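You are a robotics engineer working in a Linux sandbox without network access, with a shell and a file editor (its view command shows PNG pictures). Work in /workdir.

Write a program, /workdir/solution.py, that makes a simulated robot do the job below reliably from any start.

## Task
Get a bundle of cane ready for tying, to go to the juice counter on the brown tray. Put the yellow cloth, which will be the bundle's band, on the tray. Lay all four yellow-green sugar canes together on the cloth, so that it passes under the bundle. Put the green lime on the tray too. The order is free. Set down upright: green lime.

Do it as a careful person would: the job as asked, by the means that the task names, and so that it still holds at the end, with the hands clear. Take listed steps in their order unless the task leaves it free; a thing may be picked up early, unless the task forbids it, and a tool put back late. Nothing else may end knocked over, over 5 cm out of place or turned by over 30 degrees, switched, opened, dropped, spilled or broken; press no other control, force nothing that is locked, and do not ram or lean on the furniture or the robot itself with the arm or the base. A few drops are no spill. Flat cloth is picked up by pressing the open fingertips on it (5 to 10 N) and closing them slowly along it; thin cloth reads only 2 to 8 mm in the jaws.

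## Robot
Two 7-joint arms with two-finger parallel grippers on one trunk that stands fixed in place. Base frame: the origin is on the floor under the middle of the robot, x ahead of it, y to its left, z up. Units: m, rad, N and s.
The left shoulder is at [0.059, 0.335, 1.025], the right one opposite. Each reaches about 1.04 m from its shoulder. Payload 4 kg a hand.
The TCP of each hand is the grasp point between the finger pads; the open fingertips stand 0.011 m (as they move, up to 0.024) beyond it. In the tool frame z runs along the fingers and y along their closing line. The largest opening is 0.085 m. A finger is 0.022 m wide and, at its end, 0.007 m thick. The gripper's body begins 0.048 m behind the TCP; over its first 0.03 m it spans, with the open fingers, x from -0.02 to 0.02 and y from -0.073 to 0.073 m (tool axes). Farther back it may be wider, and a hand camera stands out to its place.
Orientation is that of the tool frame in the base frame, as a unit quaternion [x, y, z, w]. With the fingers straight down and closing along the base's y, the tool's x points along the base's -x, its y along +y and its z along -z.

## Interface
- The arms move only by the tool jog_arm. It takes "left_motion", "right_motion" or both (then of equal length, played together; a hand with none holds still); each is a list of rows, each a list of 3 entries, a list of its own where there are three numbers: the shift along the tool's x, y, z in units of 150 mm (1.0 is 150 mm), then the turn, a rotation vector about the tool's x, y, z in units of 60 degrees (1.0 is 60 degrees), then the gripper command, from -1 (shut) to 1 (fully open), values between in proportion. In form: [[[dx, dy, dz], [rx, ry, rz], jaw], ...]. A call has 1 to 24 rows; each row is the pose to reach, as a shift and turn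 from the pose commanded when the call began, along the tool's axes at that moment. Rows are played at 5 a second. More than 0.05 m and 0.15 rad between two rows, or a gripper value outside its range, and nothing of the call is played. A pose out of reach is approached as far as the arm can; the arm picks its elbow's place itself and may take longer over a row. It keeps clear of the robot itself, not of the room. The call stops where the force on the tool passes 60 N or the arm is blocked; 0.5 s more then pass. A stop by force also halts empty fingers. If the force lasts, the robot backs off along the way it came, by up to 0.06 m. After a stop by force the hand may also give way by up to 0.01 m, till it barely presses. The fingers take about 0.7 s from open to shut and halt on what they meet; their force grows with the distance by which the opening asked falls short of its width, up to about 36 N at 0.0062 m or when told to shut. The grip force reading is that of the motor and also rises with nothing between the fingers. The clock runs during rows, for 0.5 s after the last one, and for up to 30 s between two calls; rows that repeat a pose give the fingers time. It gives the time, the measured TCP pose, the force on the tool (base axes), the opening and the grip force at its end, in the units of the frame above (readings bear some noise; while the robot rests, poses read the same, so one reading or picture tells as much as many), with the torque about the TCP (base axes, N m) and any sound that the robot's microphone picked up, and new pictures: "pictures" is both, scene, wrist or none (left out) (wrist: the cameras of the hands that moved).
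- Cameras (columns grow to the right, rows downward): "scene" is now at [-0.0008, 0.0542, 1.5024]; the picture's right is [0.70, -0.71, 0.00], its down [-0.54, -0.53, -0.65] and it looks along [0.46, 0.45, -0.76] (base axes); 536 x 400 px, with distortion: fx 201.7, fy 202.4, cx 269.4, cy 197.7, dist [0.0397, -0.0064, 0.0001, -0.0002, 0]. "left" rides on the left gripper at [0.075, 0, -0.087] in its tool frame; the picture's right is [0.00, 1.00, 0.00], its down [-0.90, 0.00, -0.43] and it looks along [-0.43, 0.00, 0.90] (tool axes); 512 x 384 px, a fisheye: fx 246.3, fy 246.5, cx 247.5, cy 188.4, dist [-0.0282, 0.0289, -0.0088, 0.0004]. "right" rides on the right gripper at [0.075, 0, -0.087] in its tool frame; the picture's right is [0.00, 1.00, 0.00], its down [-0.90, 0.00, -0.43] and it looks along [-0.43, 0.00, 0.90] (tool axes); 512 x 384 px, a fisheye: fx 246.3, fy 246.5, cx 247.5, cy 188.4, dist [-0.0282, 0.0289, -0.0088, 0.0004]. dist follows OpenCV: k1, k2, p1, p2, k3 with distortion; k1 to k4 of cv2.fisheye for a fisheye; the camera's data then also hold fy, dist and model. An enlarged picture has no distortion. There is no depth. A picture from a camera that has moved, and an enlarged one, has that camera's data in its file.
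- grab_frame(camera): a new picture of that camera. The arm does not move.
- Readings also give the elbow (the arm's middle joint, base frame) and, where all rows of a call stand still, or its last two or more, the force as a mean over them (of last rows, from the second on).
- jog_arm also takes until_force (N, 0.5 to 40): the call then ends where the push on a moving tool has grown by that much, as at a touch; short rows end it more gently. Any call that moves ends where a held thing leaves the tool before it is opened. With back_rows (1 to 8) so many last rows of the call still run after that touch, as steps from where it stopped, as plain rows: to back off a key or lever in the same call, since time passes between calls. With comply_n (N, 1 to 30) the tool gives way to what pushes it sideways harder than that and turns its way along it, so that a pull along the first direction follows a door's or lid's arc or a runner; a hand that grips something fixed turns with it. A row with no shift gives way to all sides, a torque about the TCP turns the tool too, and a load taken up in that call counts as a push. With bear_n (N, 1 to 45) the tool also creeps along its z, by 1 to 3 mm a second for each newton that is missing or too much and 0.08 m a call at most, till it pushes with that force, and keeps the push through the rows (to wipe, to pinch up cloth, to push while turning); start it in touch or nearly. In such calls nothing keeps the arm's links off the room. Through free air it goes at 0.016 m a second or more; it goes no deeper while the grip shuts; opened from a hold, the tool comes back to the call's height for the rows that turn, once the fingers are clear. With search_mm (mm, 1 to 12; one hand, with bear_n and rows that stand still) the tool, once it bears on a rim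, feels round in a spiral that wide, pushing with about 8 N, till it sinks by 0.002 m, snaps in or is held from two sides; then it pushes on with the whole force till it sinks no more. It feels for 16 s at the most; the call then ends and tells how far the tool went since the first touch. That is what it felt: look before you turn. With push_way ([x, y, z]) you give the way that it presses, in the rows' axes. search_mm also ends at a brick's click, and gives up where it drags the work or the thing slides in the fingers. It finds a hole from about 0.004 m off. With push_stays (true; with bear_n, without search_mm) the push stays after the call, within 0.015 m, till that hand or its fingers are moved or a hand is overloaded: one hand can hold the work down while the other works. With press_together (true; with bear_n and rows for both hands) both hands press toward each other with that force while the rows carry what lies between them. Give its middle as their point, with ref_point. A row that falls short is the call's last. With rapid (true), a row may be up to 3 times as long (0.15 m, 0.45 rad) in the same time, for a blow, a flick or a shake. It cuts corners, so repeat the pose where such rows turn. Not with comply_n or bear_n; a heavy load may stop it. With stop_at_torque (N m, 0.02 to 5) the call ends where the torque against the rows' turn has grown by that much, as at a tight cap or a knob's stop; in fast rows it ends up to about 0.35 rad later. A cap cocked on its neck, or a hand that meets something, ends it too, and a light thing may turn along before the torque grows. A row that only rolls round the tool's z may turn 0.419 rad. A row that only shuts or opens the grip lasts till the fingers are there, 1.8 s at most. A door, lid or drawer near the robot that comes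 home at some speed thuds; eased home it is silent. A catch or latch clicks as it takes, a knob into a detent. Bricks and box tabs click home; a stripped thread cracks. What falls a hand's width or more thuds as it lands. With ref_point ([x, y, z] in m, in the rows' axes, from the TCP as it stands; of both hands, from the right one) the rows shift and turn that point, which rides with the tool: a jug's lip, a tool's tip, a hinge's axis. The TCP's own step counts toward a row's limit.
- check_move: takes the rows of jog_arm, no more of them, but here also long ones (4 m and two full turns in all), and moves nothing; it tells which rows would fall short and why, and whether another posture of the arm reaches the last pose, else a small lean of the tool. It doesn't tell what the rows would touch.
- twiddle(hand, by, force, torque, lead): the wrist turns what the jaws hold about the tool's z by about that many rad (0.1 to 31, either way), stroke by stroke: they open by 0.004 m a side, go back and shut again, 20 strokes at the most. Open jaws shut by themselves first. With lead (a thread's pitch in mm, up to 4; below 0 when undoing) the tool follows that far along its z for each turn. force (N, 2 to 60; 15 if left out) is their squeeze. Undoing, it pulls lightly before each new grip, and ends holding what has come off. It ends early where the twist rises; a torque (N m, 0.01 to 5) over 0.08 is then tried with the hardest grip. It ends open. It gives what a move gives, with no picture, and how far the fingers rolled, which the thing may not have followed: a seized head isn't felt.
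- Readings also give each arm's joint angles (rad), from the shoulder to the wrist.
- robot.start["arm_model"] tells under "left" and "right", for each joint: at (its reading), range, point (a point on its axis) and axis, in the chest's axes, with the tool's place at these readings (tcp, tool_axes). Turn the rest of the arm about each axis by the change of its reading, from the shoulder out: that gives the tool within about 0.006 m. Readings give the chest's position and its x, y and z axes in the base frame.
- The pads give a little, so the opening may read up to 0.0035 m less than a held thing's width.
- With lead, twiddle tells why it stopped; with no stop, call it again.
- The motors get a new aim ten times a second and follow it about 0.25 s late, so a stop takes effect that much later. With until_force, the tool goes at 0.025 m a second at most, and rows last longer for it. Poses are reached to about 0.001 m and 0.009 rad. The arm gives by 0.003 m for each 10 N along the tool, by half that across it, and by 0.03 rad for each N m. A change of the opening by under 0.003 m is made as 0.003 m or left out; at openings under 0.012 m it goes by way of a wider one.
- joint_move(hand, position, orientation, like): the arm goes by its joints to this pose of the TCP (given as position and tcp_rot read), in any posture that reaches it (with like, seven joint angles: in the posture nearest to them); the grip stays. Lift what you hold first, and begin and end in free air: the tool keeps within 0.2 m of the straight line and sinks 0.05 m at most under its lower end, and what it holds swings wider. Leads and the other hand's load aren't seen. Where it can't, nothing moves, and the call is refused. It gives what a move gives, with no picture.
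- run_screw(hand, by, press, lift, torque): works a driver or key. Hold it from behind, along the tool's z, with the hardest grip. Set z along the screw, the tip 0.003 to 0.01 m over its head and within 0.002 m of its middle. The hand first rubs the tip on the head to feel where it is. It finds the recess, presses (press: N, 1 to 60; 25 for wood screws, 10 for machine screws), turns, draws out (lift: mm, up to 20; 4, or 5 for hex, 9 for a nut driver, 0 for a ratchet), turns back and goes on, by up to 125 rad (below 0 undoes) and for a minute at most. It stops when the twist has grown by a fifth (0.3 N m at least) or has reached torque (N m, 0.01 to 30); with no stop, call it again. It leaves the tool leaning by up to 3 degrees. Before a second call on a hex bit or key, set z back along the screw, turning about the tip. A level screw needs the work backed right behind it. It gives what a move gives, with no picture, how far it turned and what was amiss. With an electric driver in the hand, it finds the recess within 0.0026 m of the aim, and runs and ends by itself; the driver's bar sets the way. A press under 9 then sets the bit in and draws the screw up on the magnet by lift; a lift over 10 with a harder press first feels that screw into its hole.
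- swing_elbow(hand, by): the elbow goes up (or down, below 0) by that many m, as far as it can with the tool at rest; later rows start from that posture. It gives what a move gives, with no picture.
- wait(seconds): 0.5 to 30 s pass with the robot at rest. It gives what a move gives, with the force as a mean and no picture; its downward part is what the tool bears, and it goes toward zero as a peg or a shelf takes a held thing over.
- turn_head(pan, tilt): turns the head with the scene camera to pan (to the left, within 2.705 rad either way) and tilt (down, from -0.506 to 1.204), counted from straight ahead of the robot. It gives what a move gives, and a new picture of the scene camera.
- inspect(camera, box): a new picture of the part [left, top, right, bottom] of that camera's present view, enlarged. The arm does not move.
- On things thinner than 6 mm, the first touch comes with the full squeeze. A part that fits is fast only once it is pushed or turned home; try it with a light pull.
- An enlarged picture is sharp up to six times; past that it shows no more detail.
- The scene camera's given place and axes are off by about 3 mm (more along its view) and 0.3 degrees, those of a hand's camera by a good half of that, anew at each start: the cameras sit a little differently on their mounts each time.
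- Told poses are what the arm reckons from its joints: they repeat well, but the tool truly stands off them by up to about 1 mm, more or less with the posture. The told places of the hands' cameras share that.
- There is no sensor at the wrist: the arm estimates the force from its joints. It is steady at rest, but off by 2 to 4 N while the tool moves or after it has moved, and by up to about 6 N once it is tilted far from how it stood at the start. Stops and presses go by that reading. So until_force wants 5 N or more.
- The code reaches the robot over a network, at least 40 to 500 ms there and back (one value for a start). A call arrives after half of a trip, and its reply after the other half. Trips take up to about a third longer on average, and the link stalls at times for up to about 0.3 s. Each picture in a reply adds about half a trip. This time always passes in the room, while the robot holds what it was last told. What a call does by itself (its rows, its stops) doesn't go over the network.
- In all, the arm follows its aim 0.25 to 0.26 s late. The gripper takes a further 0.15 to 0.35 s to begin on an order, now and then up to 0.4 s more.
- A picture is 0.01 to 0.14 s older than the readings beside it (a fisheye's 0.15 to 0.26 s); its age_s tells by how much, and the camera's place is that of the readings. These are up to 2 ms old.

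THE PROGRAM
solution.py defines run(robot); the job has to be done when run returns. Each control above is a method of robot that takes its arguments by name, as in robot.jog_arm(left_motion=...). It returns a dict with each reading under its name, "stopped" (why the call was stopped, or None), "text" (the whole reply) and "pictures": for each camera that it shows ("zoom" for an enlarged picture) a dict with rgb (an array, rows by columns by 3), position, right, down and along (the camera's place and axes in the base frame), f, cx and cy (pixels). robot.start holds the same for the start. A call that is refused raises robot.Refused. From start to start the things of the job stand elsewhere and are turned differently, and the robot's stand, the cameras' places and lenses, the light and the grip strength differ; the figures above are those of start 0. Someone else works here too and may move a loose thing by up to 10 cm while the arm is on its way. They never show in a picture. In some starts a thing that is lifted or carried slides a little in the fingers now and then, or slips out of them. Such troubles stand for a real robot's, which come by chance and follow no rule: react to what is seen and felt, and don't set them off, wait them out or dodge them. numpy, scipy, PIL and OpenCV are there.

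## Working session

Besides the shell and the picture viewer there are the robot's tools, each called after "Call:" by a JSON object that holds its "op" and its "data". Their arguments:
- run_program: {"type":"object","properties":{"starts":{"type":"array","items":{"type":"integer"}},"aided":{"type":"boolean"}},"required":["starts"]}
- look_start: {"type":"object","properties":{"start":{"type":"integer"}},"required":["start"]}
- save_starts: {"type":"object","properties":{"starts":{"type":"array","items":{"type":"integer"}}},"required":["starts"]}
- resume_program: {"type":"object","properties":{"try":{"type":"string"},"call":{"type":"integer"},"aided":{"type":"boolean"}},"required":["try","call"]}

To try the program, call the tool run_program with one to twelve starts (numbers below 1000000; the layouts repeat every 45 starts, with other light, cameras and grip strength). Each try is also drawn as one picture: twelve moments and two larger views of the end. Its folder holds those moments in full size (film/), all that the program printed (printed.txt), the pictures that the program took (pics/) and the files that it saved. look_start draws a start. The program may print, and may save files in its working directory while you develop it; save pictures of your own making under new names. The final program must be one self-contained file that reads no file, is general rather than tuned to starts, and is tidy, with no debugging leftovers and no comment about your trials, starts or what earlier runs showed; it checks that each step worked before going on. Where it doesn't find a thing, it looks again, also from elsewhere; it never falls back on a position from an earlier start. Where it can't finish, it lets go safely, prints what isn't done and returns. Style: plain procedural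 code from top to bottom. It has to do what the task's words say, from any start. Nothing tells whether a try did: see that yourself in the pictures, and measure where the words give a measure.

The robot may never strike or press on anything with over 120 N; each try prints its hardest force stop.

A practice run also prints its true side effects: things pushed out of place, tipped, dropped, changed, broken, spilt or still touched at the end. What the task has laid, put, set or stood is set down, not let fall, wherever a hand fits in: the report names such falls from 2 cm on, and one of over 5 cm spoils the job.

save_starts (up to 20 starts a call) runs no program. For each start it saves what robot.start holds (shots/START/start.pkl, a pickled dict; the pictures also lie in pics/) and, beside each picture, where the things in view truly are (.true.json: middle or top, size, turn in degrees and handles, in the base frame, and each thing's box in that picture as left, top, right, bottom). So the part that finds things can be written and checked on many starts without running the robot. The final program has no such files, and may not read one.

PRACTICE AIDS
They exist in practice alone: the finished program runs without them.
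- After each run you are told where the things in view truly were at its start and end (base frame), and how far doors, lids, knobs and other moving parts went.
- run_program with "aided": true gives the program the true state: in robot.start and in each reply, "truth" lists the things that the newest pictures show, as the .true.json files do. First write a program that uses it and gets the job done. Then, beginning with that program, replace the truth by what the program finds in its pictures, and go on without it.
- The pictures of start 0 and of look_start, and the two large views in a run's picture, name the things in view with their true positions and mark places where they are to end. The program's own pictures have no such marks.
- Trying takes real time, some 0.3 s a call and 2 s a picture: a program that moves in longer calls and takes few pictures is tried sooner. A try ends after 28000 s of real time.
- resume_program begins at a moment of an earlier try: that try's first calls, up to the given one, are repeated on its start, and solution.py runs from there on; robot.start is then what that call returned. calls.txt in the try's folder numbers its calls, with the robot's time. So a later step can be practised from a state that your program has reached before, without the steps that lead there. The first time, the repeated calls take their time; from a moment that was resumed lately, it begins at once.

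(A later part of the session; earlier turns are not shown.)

View /tmp/m.png

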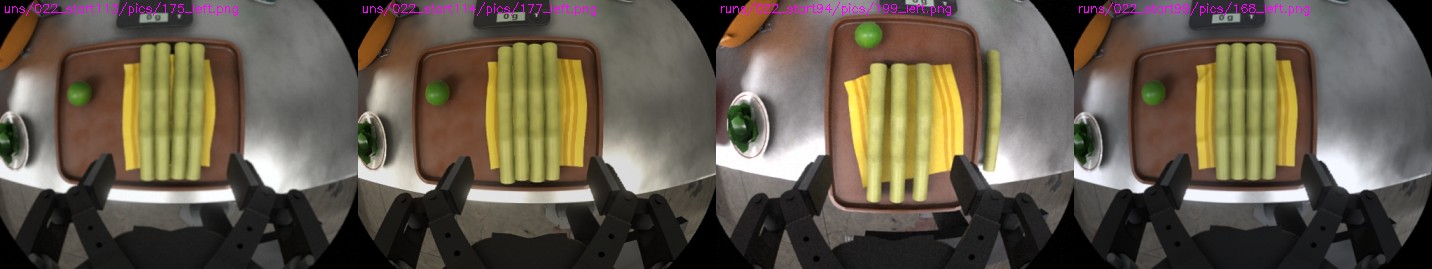

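```bash
cd /workdir; cat src/1_head.py; cat src/3_job.py
```

```text
"""Get a bundle of cane ready for tying.

The cloth is drawn onto the tray by one corner and squared up, the lime is set down beside it, and
the four canes are laid across the cloth and pushed together. What the hand at the tray cannot reach
is first brought nearer by the other hand. The tray is looked at after every step, and what is seen
there decides the next one.

Lengths are in m and angles in rad, in the base frame. A thing is a dict with its "kind", its middle
"at" and its "yaw", the direction of its first size. A waypoint is (position, rotation, opening).
"""
from itertools import permutations

import cv2
import numpy as np
from scipy.ndimage import gaussian_filter1d
from scipy.optimize import least_squares
from scipy.spatial.transform import Rotation

UP = np.array([0.0, 0.0, 1.0])

# The things
COUNTER = 0.90
TRAY_FLOOR = COUNTER + 0.004
TRAY_RIM = COUNTER + 0.018
RIM_WIDTH = 0.0205
CLOTH_THICKNESS = 0.0015
CANE_RADIUS = 0.0145
LIME_RADIUS = 0.026
CANES = 4
HALF_SIZE = {"tray": (0.2065, 0.1565), "cloth": (0.11, 0.11), "cane": (0.13, CANE_RADIUS),
             "lime": (LIME_RADIUS, LIME_RADIUS), "bottle": (0.03, 0.055),
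             "nozzle": (0.022, 0.011), "spout": (0.11, 0.011), "dispenser": (0.06, 0.085), "wall": (0.05, 2.0)}
HEIGHTS = {"tray": (0, 0.91), "cane": (0, 0.92), "bottle": (0, 1.17), "nozzle": (1.09, 1.2), "spout": (1.145, 1.3),
           "dispenser": (1.26, 1.5), "wall": (0, 2.0)}

# The dispenser on the wall, whose spout juts out low over the counter
BUTTON_HEIGHT = 1.345
SIGN_ABOVE_BUTTON = 0.076
BEHIND_BUTTON = {"nozzle": -0.14, "spout": -0.02, "dispenser": 0.055, "wall": 0.16}

# The robot
SIDE = {"left": 1, "right": -1}
OTHER = {"left": "right", "right": "left"}
WRIST_TO_TCP = 0.309
WRIST_REACH = (0.27, 0.71)
STRETCHED_REACH = 0.733
LEAST_TILT, MOST_TILT, STRETCHED_TILT = 0.15, 1.15, 1.25
FULL_OPENING = 0.085
HALF_FINGER = 0.011
FINGER_THICKNESS = 0.007
CAMERA_AT = np.array([0.075, 0.0, -0.087])
CAMERA_ALONG = np.array([-0.43, 0.0, 0.90])
HAND_BALLS = np.array([  # x, y, z in the tool frame and radius: fingers, knuckles, cameras, body, wrist
    (0, -0.035, 0.005, 0.012), (0, 0.035, 0.005, 0.012), (0, -0.052, -0.04, 0.018), (0, 0.052, -0.04, 0.018),
    (0, -0.052, -0.08, 0.018), (0, 0.052, -0.08, 0.018), (0.083, 0, -0.101, 0.019), (0.06, -0.03, -0.155, 0.019),
    (0.06, 0, -0.155, 0.019), (0.06, 0.03, -0.155, 0.019), (-0.036, 0, -0.104, 0.024), (0, 0, -0.125, 0.04),
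    (0, 0, -0.17, 0.04), (0, 0, -0.215, 0.04), (0, 0, -0.26, 0.046), (0, 0, -0.31, 0.06)])

# The handling
TRAVEL_HEIGHT = COUNTER + 0.1
CARRY_LIFT = 0.046
SAFE_GAP = 0.025
LEAST_ROOM = -0.02  # the boxes and balls that stand for the things and the hand are generous
GRIP_TILT = 0.3
SLOT_PITCH = 0.042  # a cane and room for a finger
PINCH_INSET = 0.028
PINCH_LIFT = 0.06
ENTRY_SKEW = 0.4
ENTRY_DEPTH = {1: 0.07, -1: 0.04}

state = {}


class Trouble(Exception):
    """A step went wrong: the hands let go and the counter is looked at anew."""


# ---------------------------------------------------------------- geometry

def unit(heading):
    return np.array([np.cos(heading), np.sin(heading), 0.0])


def heading_of(vector):
    return float(np.arctan2(vector[1], vector[0]))


def wrap(angle, period=2 * np.pi):
    return (angle + period / 2) % period - period / 2


def at_height(point, z):
    return np.array([point[0], point[1], z])


def apart(a, b):
    return float(np.hypot(a[0] - b[0], a[1] - b[1]))


def local(points, origin, heading):
    """Offsets of points from the origin: along the heading, and to its left."""
    offset = np.asarray(points)[..., :2] - origin[:2]
    return offset @ unit(heading)[:2], offset @ unit(heading + np.pi / 2)[:2]


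def box_distance(points, thing):
    """Distance of points from a thing's outline seen from above; below 0 inside."""
    along, across = local(points, thing["at"], thing["yaw"])
    half = HALF_SIZE[thing["kind"]]
    dx, dy = np.abs(along) - half[0], np.abs(across) - half[1]
    return np.hypot(np.maximum(dx, 0), np.maximum(dy, 0)) + np.minimum(np.maximum(dx, dy), 0)


def obstacle_distance(points, thing):
    """Like box_distance, but of the tray only the rim counts, with a margin."""
    distance = box_distance(points, thing)
    return np.abs(distance + RIM_WIDTH / 2) - RIM_WIDTH / 2 - 0.004 if thing["kind"] == "tray" else distance


def gap(thing, other):
    """Free space between a cane or the lime and another thing."""
    length, radius = HALF_SIZE[thing["kind"]]
    axis = thing["at"] + np.linspace(-1, 1, 25)[:, None] * (length - radius) * unit(thing["yaw"])
    return box_distance(axis, other).min() - radius


def on_tray(point, margin=0.0):
    return state["tray"] is not None and box_distance(point, state["tray"]) < -margin


def support_height(point):
    return TRAY_FLOOR if on_tray(point) else COUNTER


# ---------------------------------------------------------------- moving

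def pose(hand):
    reading = state["reading"]
    return np.array(reading[hand + "_position"]), Rotation.from_quat(reading[hand + "_tcp_rot"]).as_matrix()


def opening_of(hand):
    return state["reading"][hand + "_opening"]


def holds(hand):
    """Whether something keeps the jaws wider than they were told."""
    asked = state["jaw"][hand]
    return opening_of(hand) > asked + (0.004 if asked else 0.0003)


def radial(hand, point):
    return heading_of(point - state["shoulder"][hand])


def tool_frame(heading, tilt):
    """Fingers down, leaning forward along the heading and closing across it; the camera is on top."""
    return Rotation.from_euler("ZY", [heading, -tilt]).as_matrix() @ np.diag([1.0, -1.0, -1.0])


def fingertip_reach(opening):
    """How far the fingertips stand beyond the TCP."""
    return float(np.interp(opening, [0, 0.03, 0.05, 0.07, 0.085], [0.0237, 0.023, 0.0205, 0.016, 0.011]))


def tips_at(point, rotation, opening):
    """Waypoint with the lowest edge of the fingertips at the point."""
    drop = HALF_FINGER * abs(rotation[2, 0]) + (opening / 2 + FINGER_THICKNESS) * abs(rotation[2, 1])
    return point - fingertip_reach(opening) * rotation[:, 2] + drop * UP, rotation, opening


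def raised(waypoint, height):
    return waypoint[0] + height * UP, waypoint[1], waypoint[2]


def here(hand):
    return (*pose(hand), state["jaw"][hand])


def wrist_of(position, rotation):
    return position - WRIST_TO_TCP * rotation[:, 2]


def reaches(hand, position, rotation, farthest=WRIST_REACH[1]):
    return WRIST_REACH[0] < np.linalg.norm(wrist_of(position, rotation) - state["shoulder"][hand]) < farthest


def least_tilt(hand, point, heading, lowest=LEAST_TILT):
    """The least tilt at which the fingers get to the point and a little above it; inf if none will do."""
    for tilt in np.arange(lowest, MOST_TILT, 0.02):
        rotation = tool_frame(heading, tilt)
        if reaches(hand, point + 0.05 * UP - 0.015 * rotation[:, 2], rotation):
            return tilt
    return np.inf


def looking_at(hand, target, heading, liked_tilt, distance):
    """Waypoint with the target in the middle of the hand's picture.

    The wrist keeps well away from the shoulder's axis, near which the arm would wind up.
    """
    options = []
    for tilt in np.arange(0, MOST_TILT + 0.15, 0.03):
        rotation = tool_frame(heading, tilt)
        position = target - rotation @ (distance * CAMERA_ALONG + CAMERA_AT)
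        cramped = max(0, 0.43 - apart(wrist_of(position, rotation), state["shoulder"][hand]))
        cost = abs(tilt - liked_tilt) + 10 * cramped if reaches(hand, position, rotation) else 10 - tilt
        options.append((cost, (position, rotation, FULL_OPENING)))
    return min(options, key=lambda option: option[0])[1]


def standby(hand):
    """Waypoint out of the head's view of the counter, and far from the wall."""
    position = state["shoulder"][hand] + 0.42 * unit(state["ahead"] + 0.45 * SIDE[hand])
    return at_height(position, COUNTER + 0.21), tool_frame(state["ahead"], 0.0), FULL_OPENING


def ball_centres(waypoint):
    return waypoint[0] + HAND_BALLS[:, :3] @ waypoint[1].T


def clearances(path, things):
    """Free space between the hand and the things, every centimetre along a path."""
    centres = np.concatenate([np.linspace(ball_centres(a), ball_centres(b), int(np.linalg.norm(b[0] - a[0]) / 0.01) + 2)
                              for a, b in zip(path, path[1:])])
    gaps = np.ones(len(centres))
    for thing in things:
        low, high = HEIGHTS[thing["kind"]]
        level, upright = obstacle_distance(centres, thing), np.maximum(low - centres[..., 2], centres[..., 2] - high)
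        outside = np.hypot(np.maximum(level, 0), np.maximum(upright, 0)) + np.minimum(np.maximum(level, upright), 0)
        gaps = np.minimum(gaps, (outside - HAND_BALLS[:, 3]).min(axis=1))
    return gaps


def tall_things():
    return state["fixtures"] + ([state["bottle"]] if state["bottle"] else [])


def drawn_forward(points):
    """The shift, straight away from the wall, that brings the points in front of the spout."""
    if not state["fixtures"]:
        return np.zeros(3)
    nozzle = state["fixtures"][0]
    return -max(0, np.max(local(points, nozzle["at"], nozzle["yaw"])[0]) + 0.07) * unit(nozzle["yaw"])


def ways_out(waypoint, height):
    """Ways up to that height: straight up, up and then away from the wall, or away and then up."""
    position, rotation, opening = waypoint
    up, away = max(0, height - position[2]) * UP, drawn_forward(ball_centres(waypoint))
    clear = np.minimum(up, 0.01)
    return [[(position + shift, rotation, opening) for shift in shifts]
            for shifts in ((0, up), (0, up, up + away), (0, clear, clear + away, up + away))]


def way_to(hand, waypoint, height=TRAVEL_HEIGHT):
    """Path to a waypoint over the low things and round the tall ones."""
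    def cost(path):
        gaps = clearances(path, tall_things())
        return np.maximum(0, SAFE_GAP + 0.01 - gaps).sum() + 1e-4 * len(gaps)

    path = min((out + back[::-1] for out in ways_out(here(hand), height) for back in ways_out(waypoint, height)),
               key=cost)
    return [b for a, b in zip(path, path[1:-1]) if np.linalg.norm(b[0] - a[0]) > 0.003] + [waypoint]


def rows_along(hand, path, step):
    """The path cut into short rows; the tool rolls the way that suits its last joint."""
    position, rotation = pose(hand)
    joint = state["reading"][hand + "_joint angles"][6]
    rows = []
    for goal, goal_rotation, opening in path:
        turn = Rotation.from_matrix(rotation.T @ goal_rotation)
        roll = min(2 * np.arctan2(*turn.as_quat()[2:]) + 2 * np.pi * np.arange(-1, 2),
                   key=lambda angle: abs(joint + SIDE[hand] * angle) + 0.5 * abs(angle))
        swing = (turn * Rotation.from_rotvec([0, 0, -roll])).as_rotvec()
        count = int(max(np.linalg.norm(goal - position) / step, np.hypot(np.linalg.norm(swing), roll) / 0.14)) + 1
        for share in np.arange(1, count + 1) / count:
            part = Rotation.from_rotvec(share * swing) * Rotation.from_rotvec([0, 0, share * roll])
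            rows.append((position + share * (goal - position), rotation @ part.as_matrix(), opening))
        position, rotation, joint = goal, goal_rotation, joint + SIDE[hand] * roll
    return rows


def jog_row(base, row):
    return [(base[1].T @ (row[0] - base[0]) / 0.15).tolist(),
            (Rotation.from_matrix(base[1].T @ row[1]).as_rotvec() / np.radians(60)).tolist(),
            float(np.clip(2 * row[2] / FULL_OPENING - 1, -1, 1))]


def move(robot, paths, step=0.045, pictures="none", miss=0.03, **guard):
    """Take each hand in paths through its waypoints. Only a guarded move may end early."""
    rows = {hand: rows_along(hand, path, step) for hand, path in paths.items()}
    count = max(map(len, rows.values())) + (0 if guard else 2)
    rows = {hand: rows[hand] + rows[hand][-1:] * (count - len(rows[hand])) for hand in rows}
    base = {hand: pose(hand) for hand in rows}
    for first in range(0, count, 24):
        last = min(first + 24, count)
        motions = {hand + "_motion": [jog_row(base[hand], row) for row in rows[hand][first:last]] for hand in rows}
        reply = state["reading"] = robot.jog_arm(**motions, pictures=pictures if last == count else "none", **guard)
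        base = {hand: rows[hand][last - 1] for hand in rows}
        state["jaw"].update({hand: base[hand][2] for hand in rows})
        if reply["stopped"] and guard:
            return
        if reply["stopped"]:
            raise Trouble(reply["stopped"])
    for hand in rows:
        if not guard and np.linalg.norm(pose(hand)[0] - base[hand][0]) > miss:
            raise Trouble(f"the {hand} hand fell short")


def untwist(robot, hand):
    """Bring an arm back to its plain posture, elbow up, if its joints have wound away from that."""
    def plain(position, rotation):
        return [-SIDE[hand] * radial(hand, wrist_of(position, rotation)), 0.5, 0, 1.4, 0, 1.0, 0]

    joints = np.array(state["reading"][hand + "_joint angles"])
    if joints[1] > 0 and joints[5] > 0.25 and np.abs(joints - plain(*pose(hand)))[[0, 2, 4]].max() < 1.0:
        return
    position, rotation, _ = standby(hand)
    move(robot, {hand: way_to(hand, standby(hand))}, miss=np.inf)
    try:
        state["reading"] = robot.joint_move(hand=hand, position=position.tolist(), like=plain(position, rotation),
                                            orientation=Rotation.from_matrix(rotation).as_quat().tolist())
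    except robot.Refused as refusal:
        print(f"the {hand} arm keeps its posture: {refusal}")


def set_jaws(robot, hand, opening):
    """Open or shut the jaws on the spot, and give them time to get there."""
    row = (*pose(hand), opening)
    state["reading"] = robot.jog_arm(**{hand + "_motion": [jog_row(row, row)]}, pictures="none")
    state["jaw"][hand] = opening


def feel_to(robot, hand, waypoint, slack):
    """Go on gently until the tool touches, and return how far short of the waypoint that was.

    The force reading wanders, so a touch more than slack before it is tried once more, a little harder.
    """
    for force in (5, 8):
        move(robot, {hand: [waypoint]}, step=0.005, until_force=force)
        short = np.linalg.norm(pose(hand)[0] - waypoint[0])
        if short < slack:
            break
    return short


# ---------------------------------------------------------------- keeping track of the things

def look(robot, hand, waypoint):
    move(robot, {hand: way_to(hand, waypoint)}, pictures="wrist")
    return latest_picture(hand)


def note_tray(tray):
    """Keep the tray, the hand that works at it, and the axis of it along which the canes are to lie."""
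    if state["placer"] is None:
        state["placer"] = min(SIDE, key=lambda hand: apart(tray["at"], state["shoulder"][hand]))
        state["axis"] = radial(state["placer"], tray["at"])
        state["lime end"] = 1 if apart(tray["at"], state["shoulder"][state["placer"]]) < 0.7 else -1
    state["tray"] = tray
< truncated lines 364-643 >
...ide(robot, hand, cloth["at"], ready, radial(hand, cloth["at"]), slant, FULL_OPENING)
        else:
            lift_corner(robot, cloth, 1)
    elif depths[-1] < 0.004:
        lift_corner(robot, cloth, -1)
    else:
        hem = tray_offsets(0.4 * corners[1] + 0.6 * corners[-1])
        start = tray_point(hem[0], max(hem[1] - 0.025, rim + RIM_WIDTH + 0.015), cloth_goal()[2])
        end = cloth_goal() + (HALF_SIZE["cloth"][0] - hem[1] + tray_offsets(start)[1]) * tray_axes()[1]
        slide(robot, hand, start, end, state["axis"], 0.0, 0.0)


# ---------------------------------------------------------------- carrying a cane or the lime

def heading_for(hand, thing):
    heading = radial(hand, thing["at"])
    return heading + wrap(thing["yaw"] - heading, np.pi) if thing["kind"] == "cane" else heading


def tilt_for(hand, thing):
    return least_tilt(hand, thing["at"], heading_for(hand, thing), GRIP_TILT)


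def gripping(thing, heading, tilt, opening):
    """Waypoint with the pads at the thing's middle and the fingertips just clear of what it rests on."""
    radius, rotation = HALF_SIZE[thing["kind"]][1], tool_frame(heading, tilt)
    stretch = 0.07 * max(0, tilt - MOST_TILT)  # a flat hand holds higher up and nearer the tips
    depth = min(0.018 - stretch, (radius - 0.003 - HALF_FINGER * np.sin(tilt)) / np.cos(tilt))
    return thing["at"] + stretch * UP + (depth - fingertip_reach(2 * radius)) * rotation[:, 2], rotation, opening


def neighbours(thing):
    others = state["canes"] + [state["lime"], state["bottle"], state["tray"]]
    return [other for other in others if other and other is not thing]


def finger_room(cane, shift=0):
    """Free space beside a cane's middle, as it lies or after a shift."""
    return min(obstacle_distance(cane["at"] + shift, other) for other in neighbours(cane)) - CANE_RADIUS


def open_width(thing):
    """Opening that goes round the thing and between its neighbours."""
    if thing["kind"] == "lime":
        return 2 * LIME_RADIUS + 0.016
    return 2 * CANE_RADIUS + np.clip(finger_room(thing) - FINGER_THICKNESS, 0.006, 0.023)


def approach(thing, heading, tilt, slope):
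    """Waypoints for a first look at the thing, a close look and the grip, on a line of that slope."""
    position, rotation, opening = gripping(thing, heading, tilt, open_width(thing))
    back = np.sin(slope) * UP - np.cos(slope) * unit(heading)
    return [(position + 0.17 * back, rotation, FULL_OPENING), (position + 0.065 * back, rotation, opening),
            (position, rotation, opening)]


def room_for(hand, thing, path, landing):
    """Least free space round the hand on its way in to the thing, on its way out with it and at the landing."""
    def on_way_out(waypoint, height):
        ways = [way for way in ways_out(waypoint, height)[1:]
                if all(reaches(hand, *step[:2], STRETCHED_REACH) for step in way)]
        return max((clearances(way, things).min() for way in ways), default=-1)

    things = tall_things() + (neighbours(thing) if thing["kind"] == "lime" else [])
    to_look = on_way_out(path[0], TRAVEL_HEIGHT)
    if to_look < 0:
        return -1
    to_land = 1 if on_tray(landing[0]) else clearances([landing, landing], things).min()
    return min(to_look, clearances(path, things).min(), on_way_out(path[-1], path[-1][0][2] + CARRY_LIFT), to_land)


def relay_place(thing, goal):
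    """A free place at the counter's front, on the way to the tray, that suits both hands."""
    beside = on_tray(thing["at"], -0.1)
    start = tray_point(0, -0.6, COUNTER) if beside else thing["at"] + drawn_forward(thing["at"])
    places = []
    for share in np.arange(0.1, 0.9, 0.04):
        point = start + share * (cloth_goal() - start)
        place = dict(goal, at=at_height(point, COUNTER + HALF_SIZE[thing["kind"]][1]))
        room = 0.04 if thing["kind"] == "cane" else 0.06
        if all(gap(place, other) > room for other in neighbours(thing)):
            spread = max(apart(point, state["shoulder"][hand]) for hand in SIDE)
            places.append((sum(min(tilt_for(hand, place), 2) for hand in SIDE) + 0.3 * spread, place))
    return min(places, key=lambda option: option[0])[1] if places else None


def ways_to_take(thing, goal):
    """Each (cost, hand, heading, tilt, slope, end) that gets the thing to its goal or to a place on the way.

    Where a thing has been missed, another heading is preferred.
    """
    placer, relay, is_lime = state["placer"], relay_place(thing, goal), thing["kind"] == "lime"
    options = [(placer, goal, 0.0)]
    if relay:
        options += [(hand, relay, max(tilt_for(placer, relay), tilt_for(placer, goal))) for hand in SIDE]
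    liked = (0, 0.5, -0.5)[state["misses"] % 3] * is_lime
    for hand, end, second_leg in options:
        needed = tilt_for(hand, end)
        for turn in np.arange(-0.9, 0.91, 0.1) if is_lime else [0.0]:
            heading = heading_for(hand, thing) + turn
            least = max(least_tilt(hand, thing["at"], heading, GRIP_TILT), needed)
            tilts = [*np.arange(least, MOST_TILT, 0.1), MOST_TILT] if least < MOST_TILT else []
            if is_lime and not tilts and needed < MOST_TILT:
                tilts = [STRETCHED_TILT]
            for tilt in tilts:
                cramped = max(0, tilt - max(0.9, needed)) if end is goal else 0
                cost = tilt + second_leg + 8 * cramped + 0.3 * abs(turn - liked) + 0.5 * (tilt > MOST_TILT)
                yield cost, hand, heading, tilt, min(np.pi / 2, np.pi / 2 + 0.26 - tilt), end
                if is_lime and tilt > 0.9:  # level, under the spout
                    yield cost + 0.1, hand, heading, tilt, 0.1, end


def plan_carry(thing, goal, ready_hand=None):
    """The best way to take a thing: its "hand", "heading", "tilt", "slope", "end" and the "room" it has."""
    best = {"cost": np.inf, "room": -1}
    for cost, hand, heading, tilt, slope, end in sorted(ways_to_take(thing, goal), key=lambda way: way[0]):
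        cost += 0.15 * (hand != ready_hand)
        path = approach(thing, heading, tilt, slope)
        if cost < best["cost"] and reaches(hand, *path[-1][:2], STRETCHED_REACH):
            room = room_for(hand, thing, path, gripping(end, heading_for(hand, end), tilt, 0))
            way = dict(cost=cost + 40 * max(0, SAFE_GAP - room), room=room, hand=hand, heading=heading, tilt=tilt,
                       slope=slope, end=end)
            best = min(best, way, key=lambda option: option["cost"])
    return best


def grasp(robot, hand, thing, waypoint):
    width = 2 * HALF_SIZE[thing["kind"]][1]
    state["misses"] += 1
    if feel_to(robot, hand, waypoint, 0.003) > 0.25 * width:
        raise Trouble(f"the fingers did not get round the {thing['kind']}")
    state["taken"] = hand, pose(hand)
    set_jaws(robot, hand, width - 0.014)
    if not width - 0.009 < opening_of(hand) < width + 0.0003:  # any wider, and something else is in the jaws too
        raise Trouble(f"the {thing['kind']} is not rightly in the jaws")
    state["misses"] = 0


def carry(robot, hand, thing, tilt, end):
    """Take the gripped thing low over the counter to its end, level all the way, and set it down."""
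    height = pose(hand)[0][2] + CARRY_LIFT
    landing = gripping(end, heading_for(hand, end), tilt, state["jaw"][hand])
    move(robot, {hand: way_to(hand, raised(landing, height - landing[0][2]), height)}, step=0.03)
    if holds(hand) and feel_to(robot, hand, raised(landing, -0.004), 0.009) > 0.016:
        raise Trouble(f"something is under the {thing['kind']}")
    if not holds(hand):
        forget(thing)
        raise Trouble(f"the {thing['kind']} has slipped out")
    thing.update(end)
    set_jaws(robot, hand, open_width(thing))
    state["taken"] = None


def roll_apart(robot, hand, cane):
    """Roll a cane away from the neighbour or the rim that leaves no room for a finger."""
    aside = unit(cane["yaw"] + np.pi / 2)
    shift = max((0.015 * aside, -0.015 * aside), key=lambda shift: finger_room(cane, shift))
    top = cane["at"] + CANE_RADIUS * UP
    slide(robot, hand, top, top + 2 * shift, heading_for(hand, cane), 0.0, 0.0)


def bring(robot, thing, goal):
    """Carry a thing to its goal on the tray, or else to where the hand at the tray takes it well."""
    hand, stage = None, 0
    for _ in range(5):
        plan = plan_carry(thing, goal, hand)
        if plan["room"] < (LEAST_ROOM if stage else LEAST_ROOM - 0.03):  # a first look may show more room
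            forget(thing)
            raise Trouble(f"no hand gets at the {thing['kind']}")
        if hand not in (None, plan["hand"]):
            return
        hand, path = plan["hand"], approach(thing, plan["heading"], plan["tilt"], plan["slope"])
        room_needed = FINGER_THICKNESS + (0.008 if state["misses"] else 0.002)
        if stage == 1 and thing["kind"] == "cane" and finger_room(thing) < room_needed:
            roll_apart(robot, hand, thing)
            return
        move(robot, {hand: way_to(hand, path[stage], COUNTER if stage else TRAVEL_HEIGHT)}, pictures="wrist")
        if state["reading"][hand + "_joint angles"][1] < -0.25:
            raise Trouble(f"the {hand} arm has wound up")
        picture = latest_picture(hand)
        if stage == 0 and thing["kind"] == "lime":
            state["bottle"] = find_bottle(picture, thing["at"], 0.22) or state["bottle"]
        before, thing = thing, found_again(picture, thing)
        moved = apart(thing["at"], before["at"])
        if stage == 1 and moved < 0.008:
            break
        stage = int(moved < 0.03)
    else:
        raise Trouble(f"the {thing['kind']} does not lie still")
    heading = heading_for(hand, thing) if thing["kind"] == "cane" else plan["heading"]
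    path = approach(thing, heading, plan["tilt"], plan["slope"])
    move(robot, {hand: [path[1]]})
    grasp(robot, hand, thing, path[2])
    carry(robot, hand, thing, plan["tilt"], plan["end"])


def lime_is_hemmed_in():
    return state["lime"] is not None and plan_carry(state["lime"], lime_goal())["room"] < SAFE_GAP - 0.005


def place_lime(robot):
    """One step toward the lime standing on the tray."""
    if state["lime"] is None:
        search(robot, "lime")
    else:
        bring(robot, state["lime"], lime_goal())


def push_together(robot, canes):
    """Close the gaps between the laid canes with the shut fingertips, from one side and then the other."""
    hand, aside = state["placer"], tray_axes()[1]
    middle = band()[0]
    across = np.array([band_offsets(cane)[1] for cane in canes])
    centre = np.clip(across.mean(), -0.008, 0.008)
    for side, slack in ((-1, 0.002), (1, -0.004)):
        outer = max(side * across) + CANE_RADIUS + FINGER_THICKNESS
        inner = side * centre + len(canes) * CANE_RADIUS + FINGER_THICKNESS + slack
        if inner > outer - 0.002:
            continue
        start = middle + side * (outer + 0.011) * aside
        rotation = tool_frame(state["axis"], min(least_tilt(hand, start, state["axis"]), MOST_TILT))
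        press_on(robot, hand, start, rotation, 0, 0.011)
        clear = pose(hand)[0] + 0.006 * UP
        end = clear - side * (outer + 0.011 - inner) * aside
        move(robot, {hand: [(clear, rotation, 0), (end, rotation, 0)]}, step=0.005, until_force=15)
        move(robot, {hand: [(pose(hand)[0] + 0.01 * side * aside, rotation, 0)]})


def place_canes(robot):
    """One step toward the four canes lying together on the cloth."""
    laid = [cane for cane in state["canes"] if is_laid(cane)]
    loose = [cane for cane in state["canes"] if not is_laid(cane)]
    if len(laid) >= CANES:
        push_together(robot, laid)
        return
    if not loose:
        search(robot, "cane")
        return
    askew = [cane for cane in loose if gap(cane, state["tray"]) < 0]
    cane = min(askew or loose, key=lambda cane: apart(cane["at"], band()[0]) + (finger_room(cane) < FINGER_THICKNESS))
    goal = free_slot(cane)
    if askew:
        state["corrections"] += 1
        goal = goal or relay_place(cane, dict(cane, yaw=state["axis"]))
    if goal:
        bring(robot, cane, goal)
    elif laid and not askew:
        push_together(robot, laid)
    else:
        raise Trouble("there is no room for the cane")


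# ---------------------------------------------------------------- the job

def let_go(robot):
    """Set down what a hand still holds, where it was taken or else on the spot, and open the hand."""
    taken, state["taken"] = state["taken"], None
    if taken is None or not holds(taken[0]):
        return
    hand, origin = taken[0], (*taken[1], state["jaw"][taken[0]])
    try:
        move(robot, {hand: way_to(hand, raised(origin, 0.02), origin[0][2] + CARRY_LIFT)}, step=0.03)
    except Trouble as trouble:
        print(f"{trouble}; setting it down here")
    position, rotation, opening = here(hand)
    tips = position + fingertip_reach(opening) * rotation[:, 2]
    feel_to(robot, hand, tips_at(at_height(tips, COUNTER), rotation, opening), 0.03)
    set_jaws(robot, hand, min(opening_of(hand) + 0.02, FULL_OPENING))


def run(robot):
    start = robot.start
    shoulders = {hand: np.add(start["chest position"], start["arm_model"][hand]["point"][1]) for hand in SIDE}
    state.update(reading=start, shoulder=shoulders, ahead=start["head pan, tilt"][0], cast={},
                 jaw=dict.fromkeys(SIDE, FULL_OPENING), taken=None, placer=None, axis=None, tray=None, cloth=None,
                 lime=None, bottle=None, canes=[], fixtures=[], line_ups=0, slides=0, corrections=0, misses=0,
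                 troubles=0)
    try:
        search(robot, "fixtures")
    except (Trouble, robot.Refused) as trouble:
        print(f"{trouble}; going on")
    parts = [("the cloth on the tray", cloth_is_done, place_cloth),
             ("the lime on the tray", lime_is_done, place_lime),
             ("the canes together on the cloth", canes_are_done, place_canes)]
    tries_left = {place_cloth: 16, place_lime: 9, place_canes: 26}
    undone = parts
    while state["troubles"] < 16:
        try:
            let_go(robot)
            for hand in SIDE:
                untwist(robot, hand)
            look_at_tray(robot)
            undone = [part for part in parts if not part[1]()]
            steps = [step for _, _, step in undone if tries_left[step] and (step is not place_canes or band())]
            if not steps:
                break
            if steps == [place_lime, place_canes] and lime_is_hemmed_in():
                steps.reverse()
            tries_left[steps[0]] -= 1
            steps[0](robot)
        except (Trouble, robot.Refused) as trouble:
            print(f"{trouble}; looking again")
            state["troubles"] += 1
    try:
        let_go(robot)
        move(robot, {hand: way_to(hand, standby(hand)) for hand in SIDE})
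    except (Trouble, robot.Refused) as trouble:
        print(f"the hands could not be drawn back: {trouble}")
    print("not done: " + ", ".join(name for name, _, _ in undone) if undone else "done")
```

```bash
cd /workdir; cat src/2_see.py
```

```text
# ---------------------------------------------------------------- seeing

def project(picture, points):
    """Columns and rows at which points appear in a picture."""
    offset = np.asarray(points, float) - picture["position"]
    x, y, z = offset @ picture["right"], offset @ picture["down"], offset @ picture["along"]
    k, sideways = picture["dist"], np.hypot(x, y) + 1e-12
    if picture["model"] == "fisheye":
        r = np.minimum(np.arctan2(sideways, z), 1.5)
        r = r * np.polyval([k[3], k[2], k[1], k[0], 1], r ** 2)
    else:
        r = np.tan(np.minimum(np.arctan2(sideways, z), 1.1))
        r = np.where(r < 1.9, r * np.polyval([k[4], k[1], k[0], 1], r ** 2), 9)
    return picture["f"] * r * x / sideways + picture["cx"], picture["fy"] * r * y / sideways + picture["cy"]


def chroma(rgb):
    """Log ratios of red and of blue to green, which hardly change with the brightness."""
    logs = np.log(rgb + 6)
    return logs[..., 0] - logs[..., 1], logs[..., 2] - logs[..., 1]


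def colour_cast(rgb, earlier):
    """Chroma of a picture's greys, sought near the camera's earlier one if there is any."""
    red, blue = chroma(rgb)
    usable = (rgb[..., 1] > 40) & (rgb.max(axis=2) < 240)
    cast = np.zeros(2) if earlier is None else earlier
    for radius in (0.3, 0.15, 0.08) if earlier is None else (0.07,):
        grey = usable & (np.hypot(red - cast[0], blue - cast[1]) < radius)
        if grey.sum() > 3000:
            cast = np.array([np.median(red[grey]), np.median(blue[grey])])
    return cast


def gripper_mask(picture, hand):
    """The pixels of a hand's picture that its gripper covers or that lie outside the lens's circle."""
    position, rotation = pose(hand)
    inner, tip = opening_of(hand) / 2, fingertip_reach(opening_of(hand))
    half = np.array([(0.035, 0, -0.061), (0.035, min(0.01, 0.4 * inner), -0.061),
                     (-0.011, inner - 0.003, tip - 0.045), (-0.011, inner, tip), (0.009, inner, tip - 0.002),
                     (0.009, inner + 0.008, tip - 0.002), (0.011, inner + 0.011, tip - 0.018),
                     (0.013, inner + 0.012, tip - 0.039), (0.013, inner + 0.03, tip - 0.044),
                     (0.013, 0.06 + 0.4 * inner, -0.066), (0.013, 0.08, -0.1), (0.04, 0, -0.11)])
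    outline = np.vstack([np.linspace(a, b, 6) for a, b in zip(half, half[1:])])
    outline = np.vstack([outline, outline[::-1] * [1, -1, 1]])
    mask = np.ones(picture["rgb"].shape[:2], np.uint8)
    cv2.circle(mask, (int(picture["cx"]), int(picture["cy"])), int(1.05 * picture["f"]), 0, -1)
    pixels = np.column_stack(project(picture, position + outline @ rotation.T))
    cv2.fillPoly(mask, [np.round(pixels).astype(np.int32)], 1)
    return cv2.dilate(mask, np.ones((7, 7), np.uint8))


def arms_mask(picture):
    """The pixels of the head's picture that the arms cover."""
    mask = np.zeros(picture["rgb"].shape[:2], np.uint8)
    for hand in SIDE:
        position, rotation = pose(hand)
        joints = [state["shoulder"][hand], np.array(state["reading"][hand + "_elbow"]),
                  wrist_of(position, rotation), position - 0.04 * rotation[:, 2]]
        for point in np.vstack([np.linspace(a, b, 12) for a, b in zip(joints, joints[1:])]):
            column, row = project(picture, point)
            depth = max(0.15, (point - picture["position"]) @ picture["along"])
            cv2.circle(mask, (int(column), int(row)), int(0.06 * picture["f"] / depth), 1, -1)
    return mask


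def latest_picture(camera):
    """That camera's picture in the last reading, made ready for top_view."""
    picture = dict(state["reading"]["pictures"][camera])
    picture["smooth"] = cv2.GaussianBlur(picture["rgb"].astype(np.float32), (0, 0), 0.6)
    picture["cast"] = state["cast"][camera] = colour_cast(picture["smooth"], state["cast"].get(camera))
    picture["hidden"] = arms_mask(picture) if camera == "scene" else gripper_mask(picture, camera)
    return picture


def colours_at(picture, points):
    """Masks of the colours that the picture shows in the directions of a grid of points."""
    columns, rows = (pixels.astype(np.float32) for pixels in project(picture, points))
    rgb = cv2.remap(picture["smooth"], columns, rows, cv2.INTER_LINEAR)
    known = cv2.remap(1 - picture["hidden"], columns, rows, cv2.INTER_NEAREST) > 0
    red, blue = chroma(rgb)
    red, yellow = red - picture["cast"][0], picture["cast"][1] - blue
    warm = (red > np.maximum(0.255 - 0.3 * yellow, -0.08)) | (rgb[..., 0] > 244)  # overexposure clips the red
    cloth = (yellow > 0.45) & warm & (red < 0.3 * yellow)
    colours = {
        "cloth": cloth,
        "cane": (yellow > 0.27) & (yellow < 1.0) & (np.abs(red) < 0.1) & (red < 0.17 * yellow) & ~cloth,
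        "lime": (yellow > 0.3) & (red < -0.22 * yellow) & (red > -0.9 * yellow),
        "tray": (red > 0.17) & (yellow > 0.15 * red) & (yellow < 1.15 * red),
        "deep brown": (red - 0.6 * yellow > 0.18) & (yellow > 0.3 * red) & (red < 0.6),
        "teal": (red < -0.3) & (yellow < -0.5 * red),
        "dark green": (red < -0.2) & (yellow > -0.2 * red) & (yellow < -red),
    }
    view = {kind: mask & known & (rgb.max(axis=2) > 14) for kind, mask in colours.items()}
    return dict(view, points=points, known=known, brightness=np.log(rgb.mean(axis=2) + 6), eye=picture["position"])


def top_view(picture, centre, reach, cell):
    """The level plane through centre as the picture shows it, sorted by colour."""
    steps = np.arange(-reach, reach, cell)
    x, y = np.meshgrid(centre[0] + steps, centre[1] + steps)
    return dict(colours_at(picture, np.dstack([x, y, np.full_like(x, centre[2])])), cell=cell)


def disc(diameter, cell):
    size = max(3, int(round(diameter / cell)) | 1)
    return cv2.getStructuringElement(cv2.MORPH_ELLIPSE, (size, size))


def cleaned(view, kind):
    """A colour's mask without specks, thin fringes and pinholes."""
    mask = cv2.morphologyEx(view[kind].astype(np.uint8), cv2.MORPH_CLOSE, disc(0.004, view["cell"]))
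    width = 0.005 if kind in ("tray", "teal") else 0.011
    return cv2.morphologyEx(mask, cv2.MORPH_OPEN, disc(width, view["cell"])) > 0


def shape_points(kind):
    """Points, about a thing's middle, whose hull is its shape."""
    length, width = HALF_SIZE[kind]
    turn = np.linspace(0, 2 * np.pi, 24, endpoint=False) + 0.01
    cos, sin = np.cos(turn), np.sin(turn)
    if kind == "lime":
        return length * np.array([(c * np.cos(up), s * np.cos(up), np.sin(up))
                                  for up in np.linspace(-1.4, 1.4, 13) for c, s in zip(cos, sin)])
    if kind == "cane":
        return np.array([(end, width * c, width * s) for end in (-length, length) for c, s in zip(cos, sin)])
    corner = 0.03 if kind == "tray" else 0.0
    return np.column_stack([np.sign(cos) * (length - corner) + corner * cos,
                            np.sign(sin) * (width - corner) + corner * sin, 0 * turn])


def outside_silhouette(points, shape, place, z, eye):
    """Distance of points on the plane z from the silhouette that a shape at (x, y, yaw) casts on it."""
    cos, sin = np.cos(place[2]), np.sin(place[2])
    body = shape @ np.array([[cos, sin, 0], [-sin, cos, 0], [0, 0, 1]]) + [place[0], place[1], z]
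    flat = eye[:2] + (body[:, :2] - eye[:2]) * ((z - eye[2]) / (body[:, 2:] - eye[2]))
    hull = flat[cv2.convexHull((flat - place[:2]).astype(np.float32), returnPoints=False)[:, 0]]
    sides = np.roll(hull, -1, axis=0) - hull
    normals = sides[:, ::-1] * [1, -1] / (np.linalg.norm(sides, axis=1, keepdims=True) + 1e-12)
    return (points[..., :2] @ normals.T - np.sum(normals * hull, axis=1)).max(axis=-1)


def best_match(view, kind, mask, cover):
    """Rough (x, y, yaw) at which the thing's box best fills the mask, and the share that it fills."""
    length, width = HALF_SIZE[kind]
    stride = max(1, int(round((0.004 if kind == "cane" else 0.009) / view["cell"])))
    cell = stride * view["cell"]
    margin = int(0.08 / view["cell"])
    crop = (slice(max(0, rows.min() - margin), rows.max() + margin, stride),
            slice(max(0, columns.min() - margin), columns.max() + margin, stride))
    hit = mask[crop].astype(np.float32)
    gain = hit - (view["known"] & (mask == 0) & ~cover)[crop]
    steps = np.arange(-int(np.hypot(length, width) / cell) - 3, int(np.hypot(length, width) / cell) + 4) * cell
    grid = np.dstack(np.meshgrid(steps, steps))
    best = (-np.inf, None)
    for yaw in np.arange(0, np.pi / 2 if length == width else np.pi, 0.06):
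        distance = box_distance(grid, {"kind": kind, "at": np.zeros(3), "yaw": yaw})
        inside = np.clip(0.5 - distance / cell, 0, 1).astype(np.float32)
        fringe = ((distance > cell) & (distance < 3 * cell)).astype(np.float32)
        score = (cv2.filter2D(gain, -1, inside, borderType=cv2.BORDER_CONSTANT)
                 - 0.4 * cv2.filter2D(hit, -1, fringe, borderType=cv2.BORDER_CONSTANT)) / inside.sum()
        peak = np.unravel_index(score.argmax(), score.shape)
        if score[peak] > best[0]:
            best = (score[peak], np.array([*view["points"][crop][peak][:2], yaw]))
    return best[1], best[0]


def fit_outline(view, kind, mask, cover, place):
    """The thing whose silhouette follows the mask's free edges, starting from a rough (x, y, yaw)."""
    z, shape, square = view["points"][0, 0, 2], shape_points(kind), np.ones((3, 3), np.uint8)
    free = view["known"] & ~mask & ~cover
    edge = ((mask & (cv2.dilate(free.astype(np.uint8), square) > 0))
            | (free & (cv2.dilate(mask.astype(np.uint8), square) > 0)))
    points = view["points"][edge]
    for band in (0.02, 0.008):
        near = points[np.abs(outside_silhouette(points, shape, place, z, view["eye"])) < band]
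        if len(near) < 12:
            return None
        near, start = near[::len(near) // 700 + 1], place
        place = start + least_squares(
            lambda step: np.r_[outside_silhouette(near, shape, start + step, z, view["eye"]), 0.05 * step],
            np.zeros(3), loss="soft_l1", f_scale=band / 5, x_scale=[1, 1, 8], max_nfev=20).x
    thing = {"kind": kind, "at": at_height(place, z), "yaw": place[2]}
    around = box_distance(view["points"], thing) < 0.05
    distance = np.full(mask.shape, 1.0)
    distance[around] = outside_silhouette(view["points"][around], shape, place, z, view["eye"])
    inside, fringe = distance < 0, (distance > 0.005) & (distance < 0.013)
    thing["shown"] = (inside & mask).sum() / max(1, inside.sum())
    thing["missing"] = (inside & free).sum() / max(1, inside.sum())
    thing["spill"] = (fringe & mask).sum() / max(1, fringe.sum())
    thing["cells"] = distance < -0.001
    return thing


def find_tray(picture, near, reach):
    view = top_view(picture, at_height(near, TRAY_RIM - 0.002), reach + 0.27, 0.002 + reach / 250)
    mask = cleaned(view, "tray")
    if mask.sum() * view["cell"] ** 2 < 0.015:
        return None
    load = cleaned(view, "cloth") | cleaned(view, "cane") | cleaned(view, "lime")
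    cover = cv2.dilate(load.astype(np.uint8), disc(0.015, view["cell"])) > 0
    weights = mask * np.where(view["deep brown"], 1.0, 0.25)  # reflections in the counter are paler
    tray = fit_outline(view, "tray", mask, cover, best_match(view, "tray", weights, cover)[0])
    return tray if tray and tray["shown"] > 0.15 and tray["missing"] < 0.3 and tray["spill"] < 0.4 else None


def find_cloth(picture, near, reach):
    """The cloth, with the "outline", "middle" and "area" (1 when open) of what shows of it."""
    view = top_view(picture, at_height(near, support_height(near) + CLOTH_THICKNESS), reach + 0.18,
                    0.002 + reach / 250)
    mask = cleaned(view, "cloth")
    if mask.sum() * view["cell"] ** 2 < 0.004:
        return None
    cover = cv2.dilate(cleaned(view, "cane").astype(np.uint8), disc(0.012, view["cell"])) > 0
    cloth = fit_outline(view, "cloth", mask, cover, best_match(view, "cloth", mask, cover)[0])
    if cloth is None or cloth["shown"] < 0.08:
        return None
    labels = cv2.connectedComponents(mask.astype(np.uint8))[1]
    points = view["points"][np.isin(labels, np.unique(labels[mask & cloth["cells"]]))]
    cloth["outline"] = cv2.convexHull(points[:, :2].astype(np.float32))[:, 0].astype(float)
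    cloth["middle"] = points.mean(axis=0)
    cloth["area"] = len(points) * view["cell"] ** 2 / (2 * HALF_SIZE["cloth"][0]) ** 2
    return cloth


def settled(thing, eye):
    """A cane or the lime, moved along the line of sight until it rests on what is under it."""
    z = support_height(thing["at"]) + HALF_SIZE[thing["kind"]][1]
    return dict(thing, at=eye + (thing["at"] - eye) * (z - eye[2]) / (thing["at"][2] - eye[2]))


def find_canes(picture, near, reach):
    view = top_view(picture, at_height(near, support_height(near) + CANE_RADIUS), reach + 0.16,
                    0.0015 + reach / 300)
    mask, cover = cleaned(view, "cane"), np.zeros_like(view["known"])
    grooves = cv2.morphologyEx(view["brightness"], cv2.MORPH_BLACKHAT, disc(0.006, view["cell"])) > 0.06
    mask &= ~(grooves & (cv2.morphologyEx(mask.astype(np.uint8), cv2.MORPH_OPEN, disc(0.045, view["cell"])) > 0))
    canes = []
    for _ in range(CANES + 2):
        if mask.sum() * view["cell"] ** 2 < 0.002:
            break
        place, share = best_match(view, "cane", mask, cover)
        cane = fit_outline(view, "cane", mask, cover, place) if share > 0.2 else None
        if cane is None:
            break
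        mask = cv2.morphologyEx((mask & ~cane["cells"]).astype(np.uint8), cv2.MORPH_OPEN,
                                disc(0.011, view["cell"])) > 0
        if cane["shown"] > 0.35 and cane["missing"] < 0.35:
            canes.append(settled(cane, view["eye"]))
    return canes


def find_lime(picture, near, reach):
    view = top_view(picture, at_height(near, support_height(near) + LIME_RADIUS), reach + 0.06,
                    0.001 + reach / 300)
    count, labels, stats, _ = cv2.connectedComponentsWithStats(cleaned(view, "lime").astype(np.uint8))
    limes = []
    for label in range(1, count):
        if not 0.0007 < stats[label, cv2.CC_STAT_AREA] * view["cell"] ** 2 < 0.007:
            continue
        blob = np.zeros(labels.shape, np.uint8)
        cv2.fillConvexPoly(blob, cv2.convexHull(cv2.findNonZero((labels == label).astype(np.uint8))), 1)
        place = np.array([*view["points"][blob > 0].mean(axis=0)[:2], 0.0])
        lime = fit_outline(view, "lime", blob > 0, np.zeros_like(view["known"]), place)
        if lime and lime["shown"] > 0.4 and lime["missing"] < 0.3 and lime["spill"] < 0.1:
            limes.append(settled(lime, view["eye"]))
    return min(limes, key=lambda lime: lime["missing"] + lime["spill"], default=None)


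def find_bottle(picture, near, reach):
    """The spray bottle, from the lower edge of its teal label."""
    view = top_view(picture, at_height(near, COUNTER + 0.012), reach, 0.003)
    points = view["points"][cleaned(view, "teal")]
    if len(points) < 150:
        return None
    distance = np.linalg.norm(points - view["eye"], axis=1)
    front = points[distance < np.percentile(distance, 1) + 0.025].mean(axis=0)
    foot = at_height(front + 0.008 * unit(heading_of(front - view["eye"])), COUNTER)
    return {"kind": "bottle", "at": foot, "yaw": state["fixtures"][0]["yaw"] if state["fixtures"] else state["ahead"]}


def square_to_wall(picture, heading):
    """The direction, nearest to the heading, that most of the room's level edges share or cross."""
    view = top_view(picture, at_height(0.7 * unit(state["ahead"]), COUNTER), 0.55, 0.004)
    dy, dx = np.gradient(cv2.GaussianBlur(view["brightness"], (0, 0), 2.0))
    weights = np.minimum(np.hypot(dx, dy), 0.05) * cv2.erode(view["known"].astype(np.uint8), disc(0.06, 0.004))
    votes, angles = np.histogram(np.arctan2(dy, dx) % (np.pi / 2), 180, (0, np.pi / 2), weights=weights)
    return heading + wrap(angles[gaussian_filter1d(votes, 4, mode="wrap").argmax()] - heading, np.pi / 2)


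def find_fixtures(picture):
    """The dispenser's parts and the wall. The spacing of its green button and sign tells the distance."""
    cell = 0.002
    headings, slopes = np.meshgrid(state["ahead"] + np.arange(-1.1, 1.1, cell), np.arange(-0.35, 0.05, cell))
    view = colours_at(picture, picture["position"] + np.dstack([np.cos(headings), np.sin(headings), slopes]))
    mask = cv2.morphologyEx(view["dark green"].astype(np.uint8), cv2.MORPH_CLOSE, disc(0.014, cell))
    blobs = []
    for contour in cv2.findContours(mask, cv2.RETR_EXTERNAL, cv2.CHAIN_APPROX_SIMPLE)[0]:
        moments = cv2.moments(cv2.convexHull(contour))
        if moments["m00"] > 100:
            blobs.append((headings[0, 0] + cell * moments["m10"] / moments["m00"],
                          slopes[0, 0] + cell * moments["m01"] / moments["m00"], moments["m00"] * cell ** 2))
    for (heading, slope, area), (sign_heading, sign_slope, sign_area) in permutations(blobs, 2):
        distance = SIGN_ABOVE_BUTTON / max(sign_slope - slope, 1e-3)
        button = picture["position"] + distance * (unit(heading) + slope * UP)
        if abs(sign_heading - heading) < 0.02 and abs(button[2] - BUTTON_HEIGHT) < 0.03 and 4 < sign_area / area < 9:
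            yaw = square_to_wall(picture, heading)
            return [{"kind": kind, "at": button + depth * unit(yaw), "yaw": yaw} for kind, depth in BEHIND_BUTTON.items()]
    return []
```

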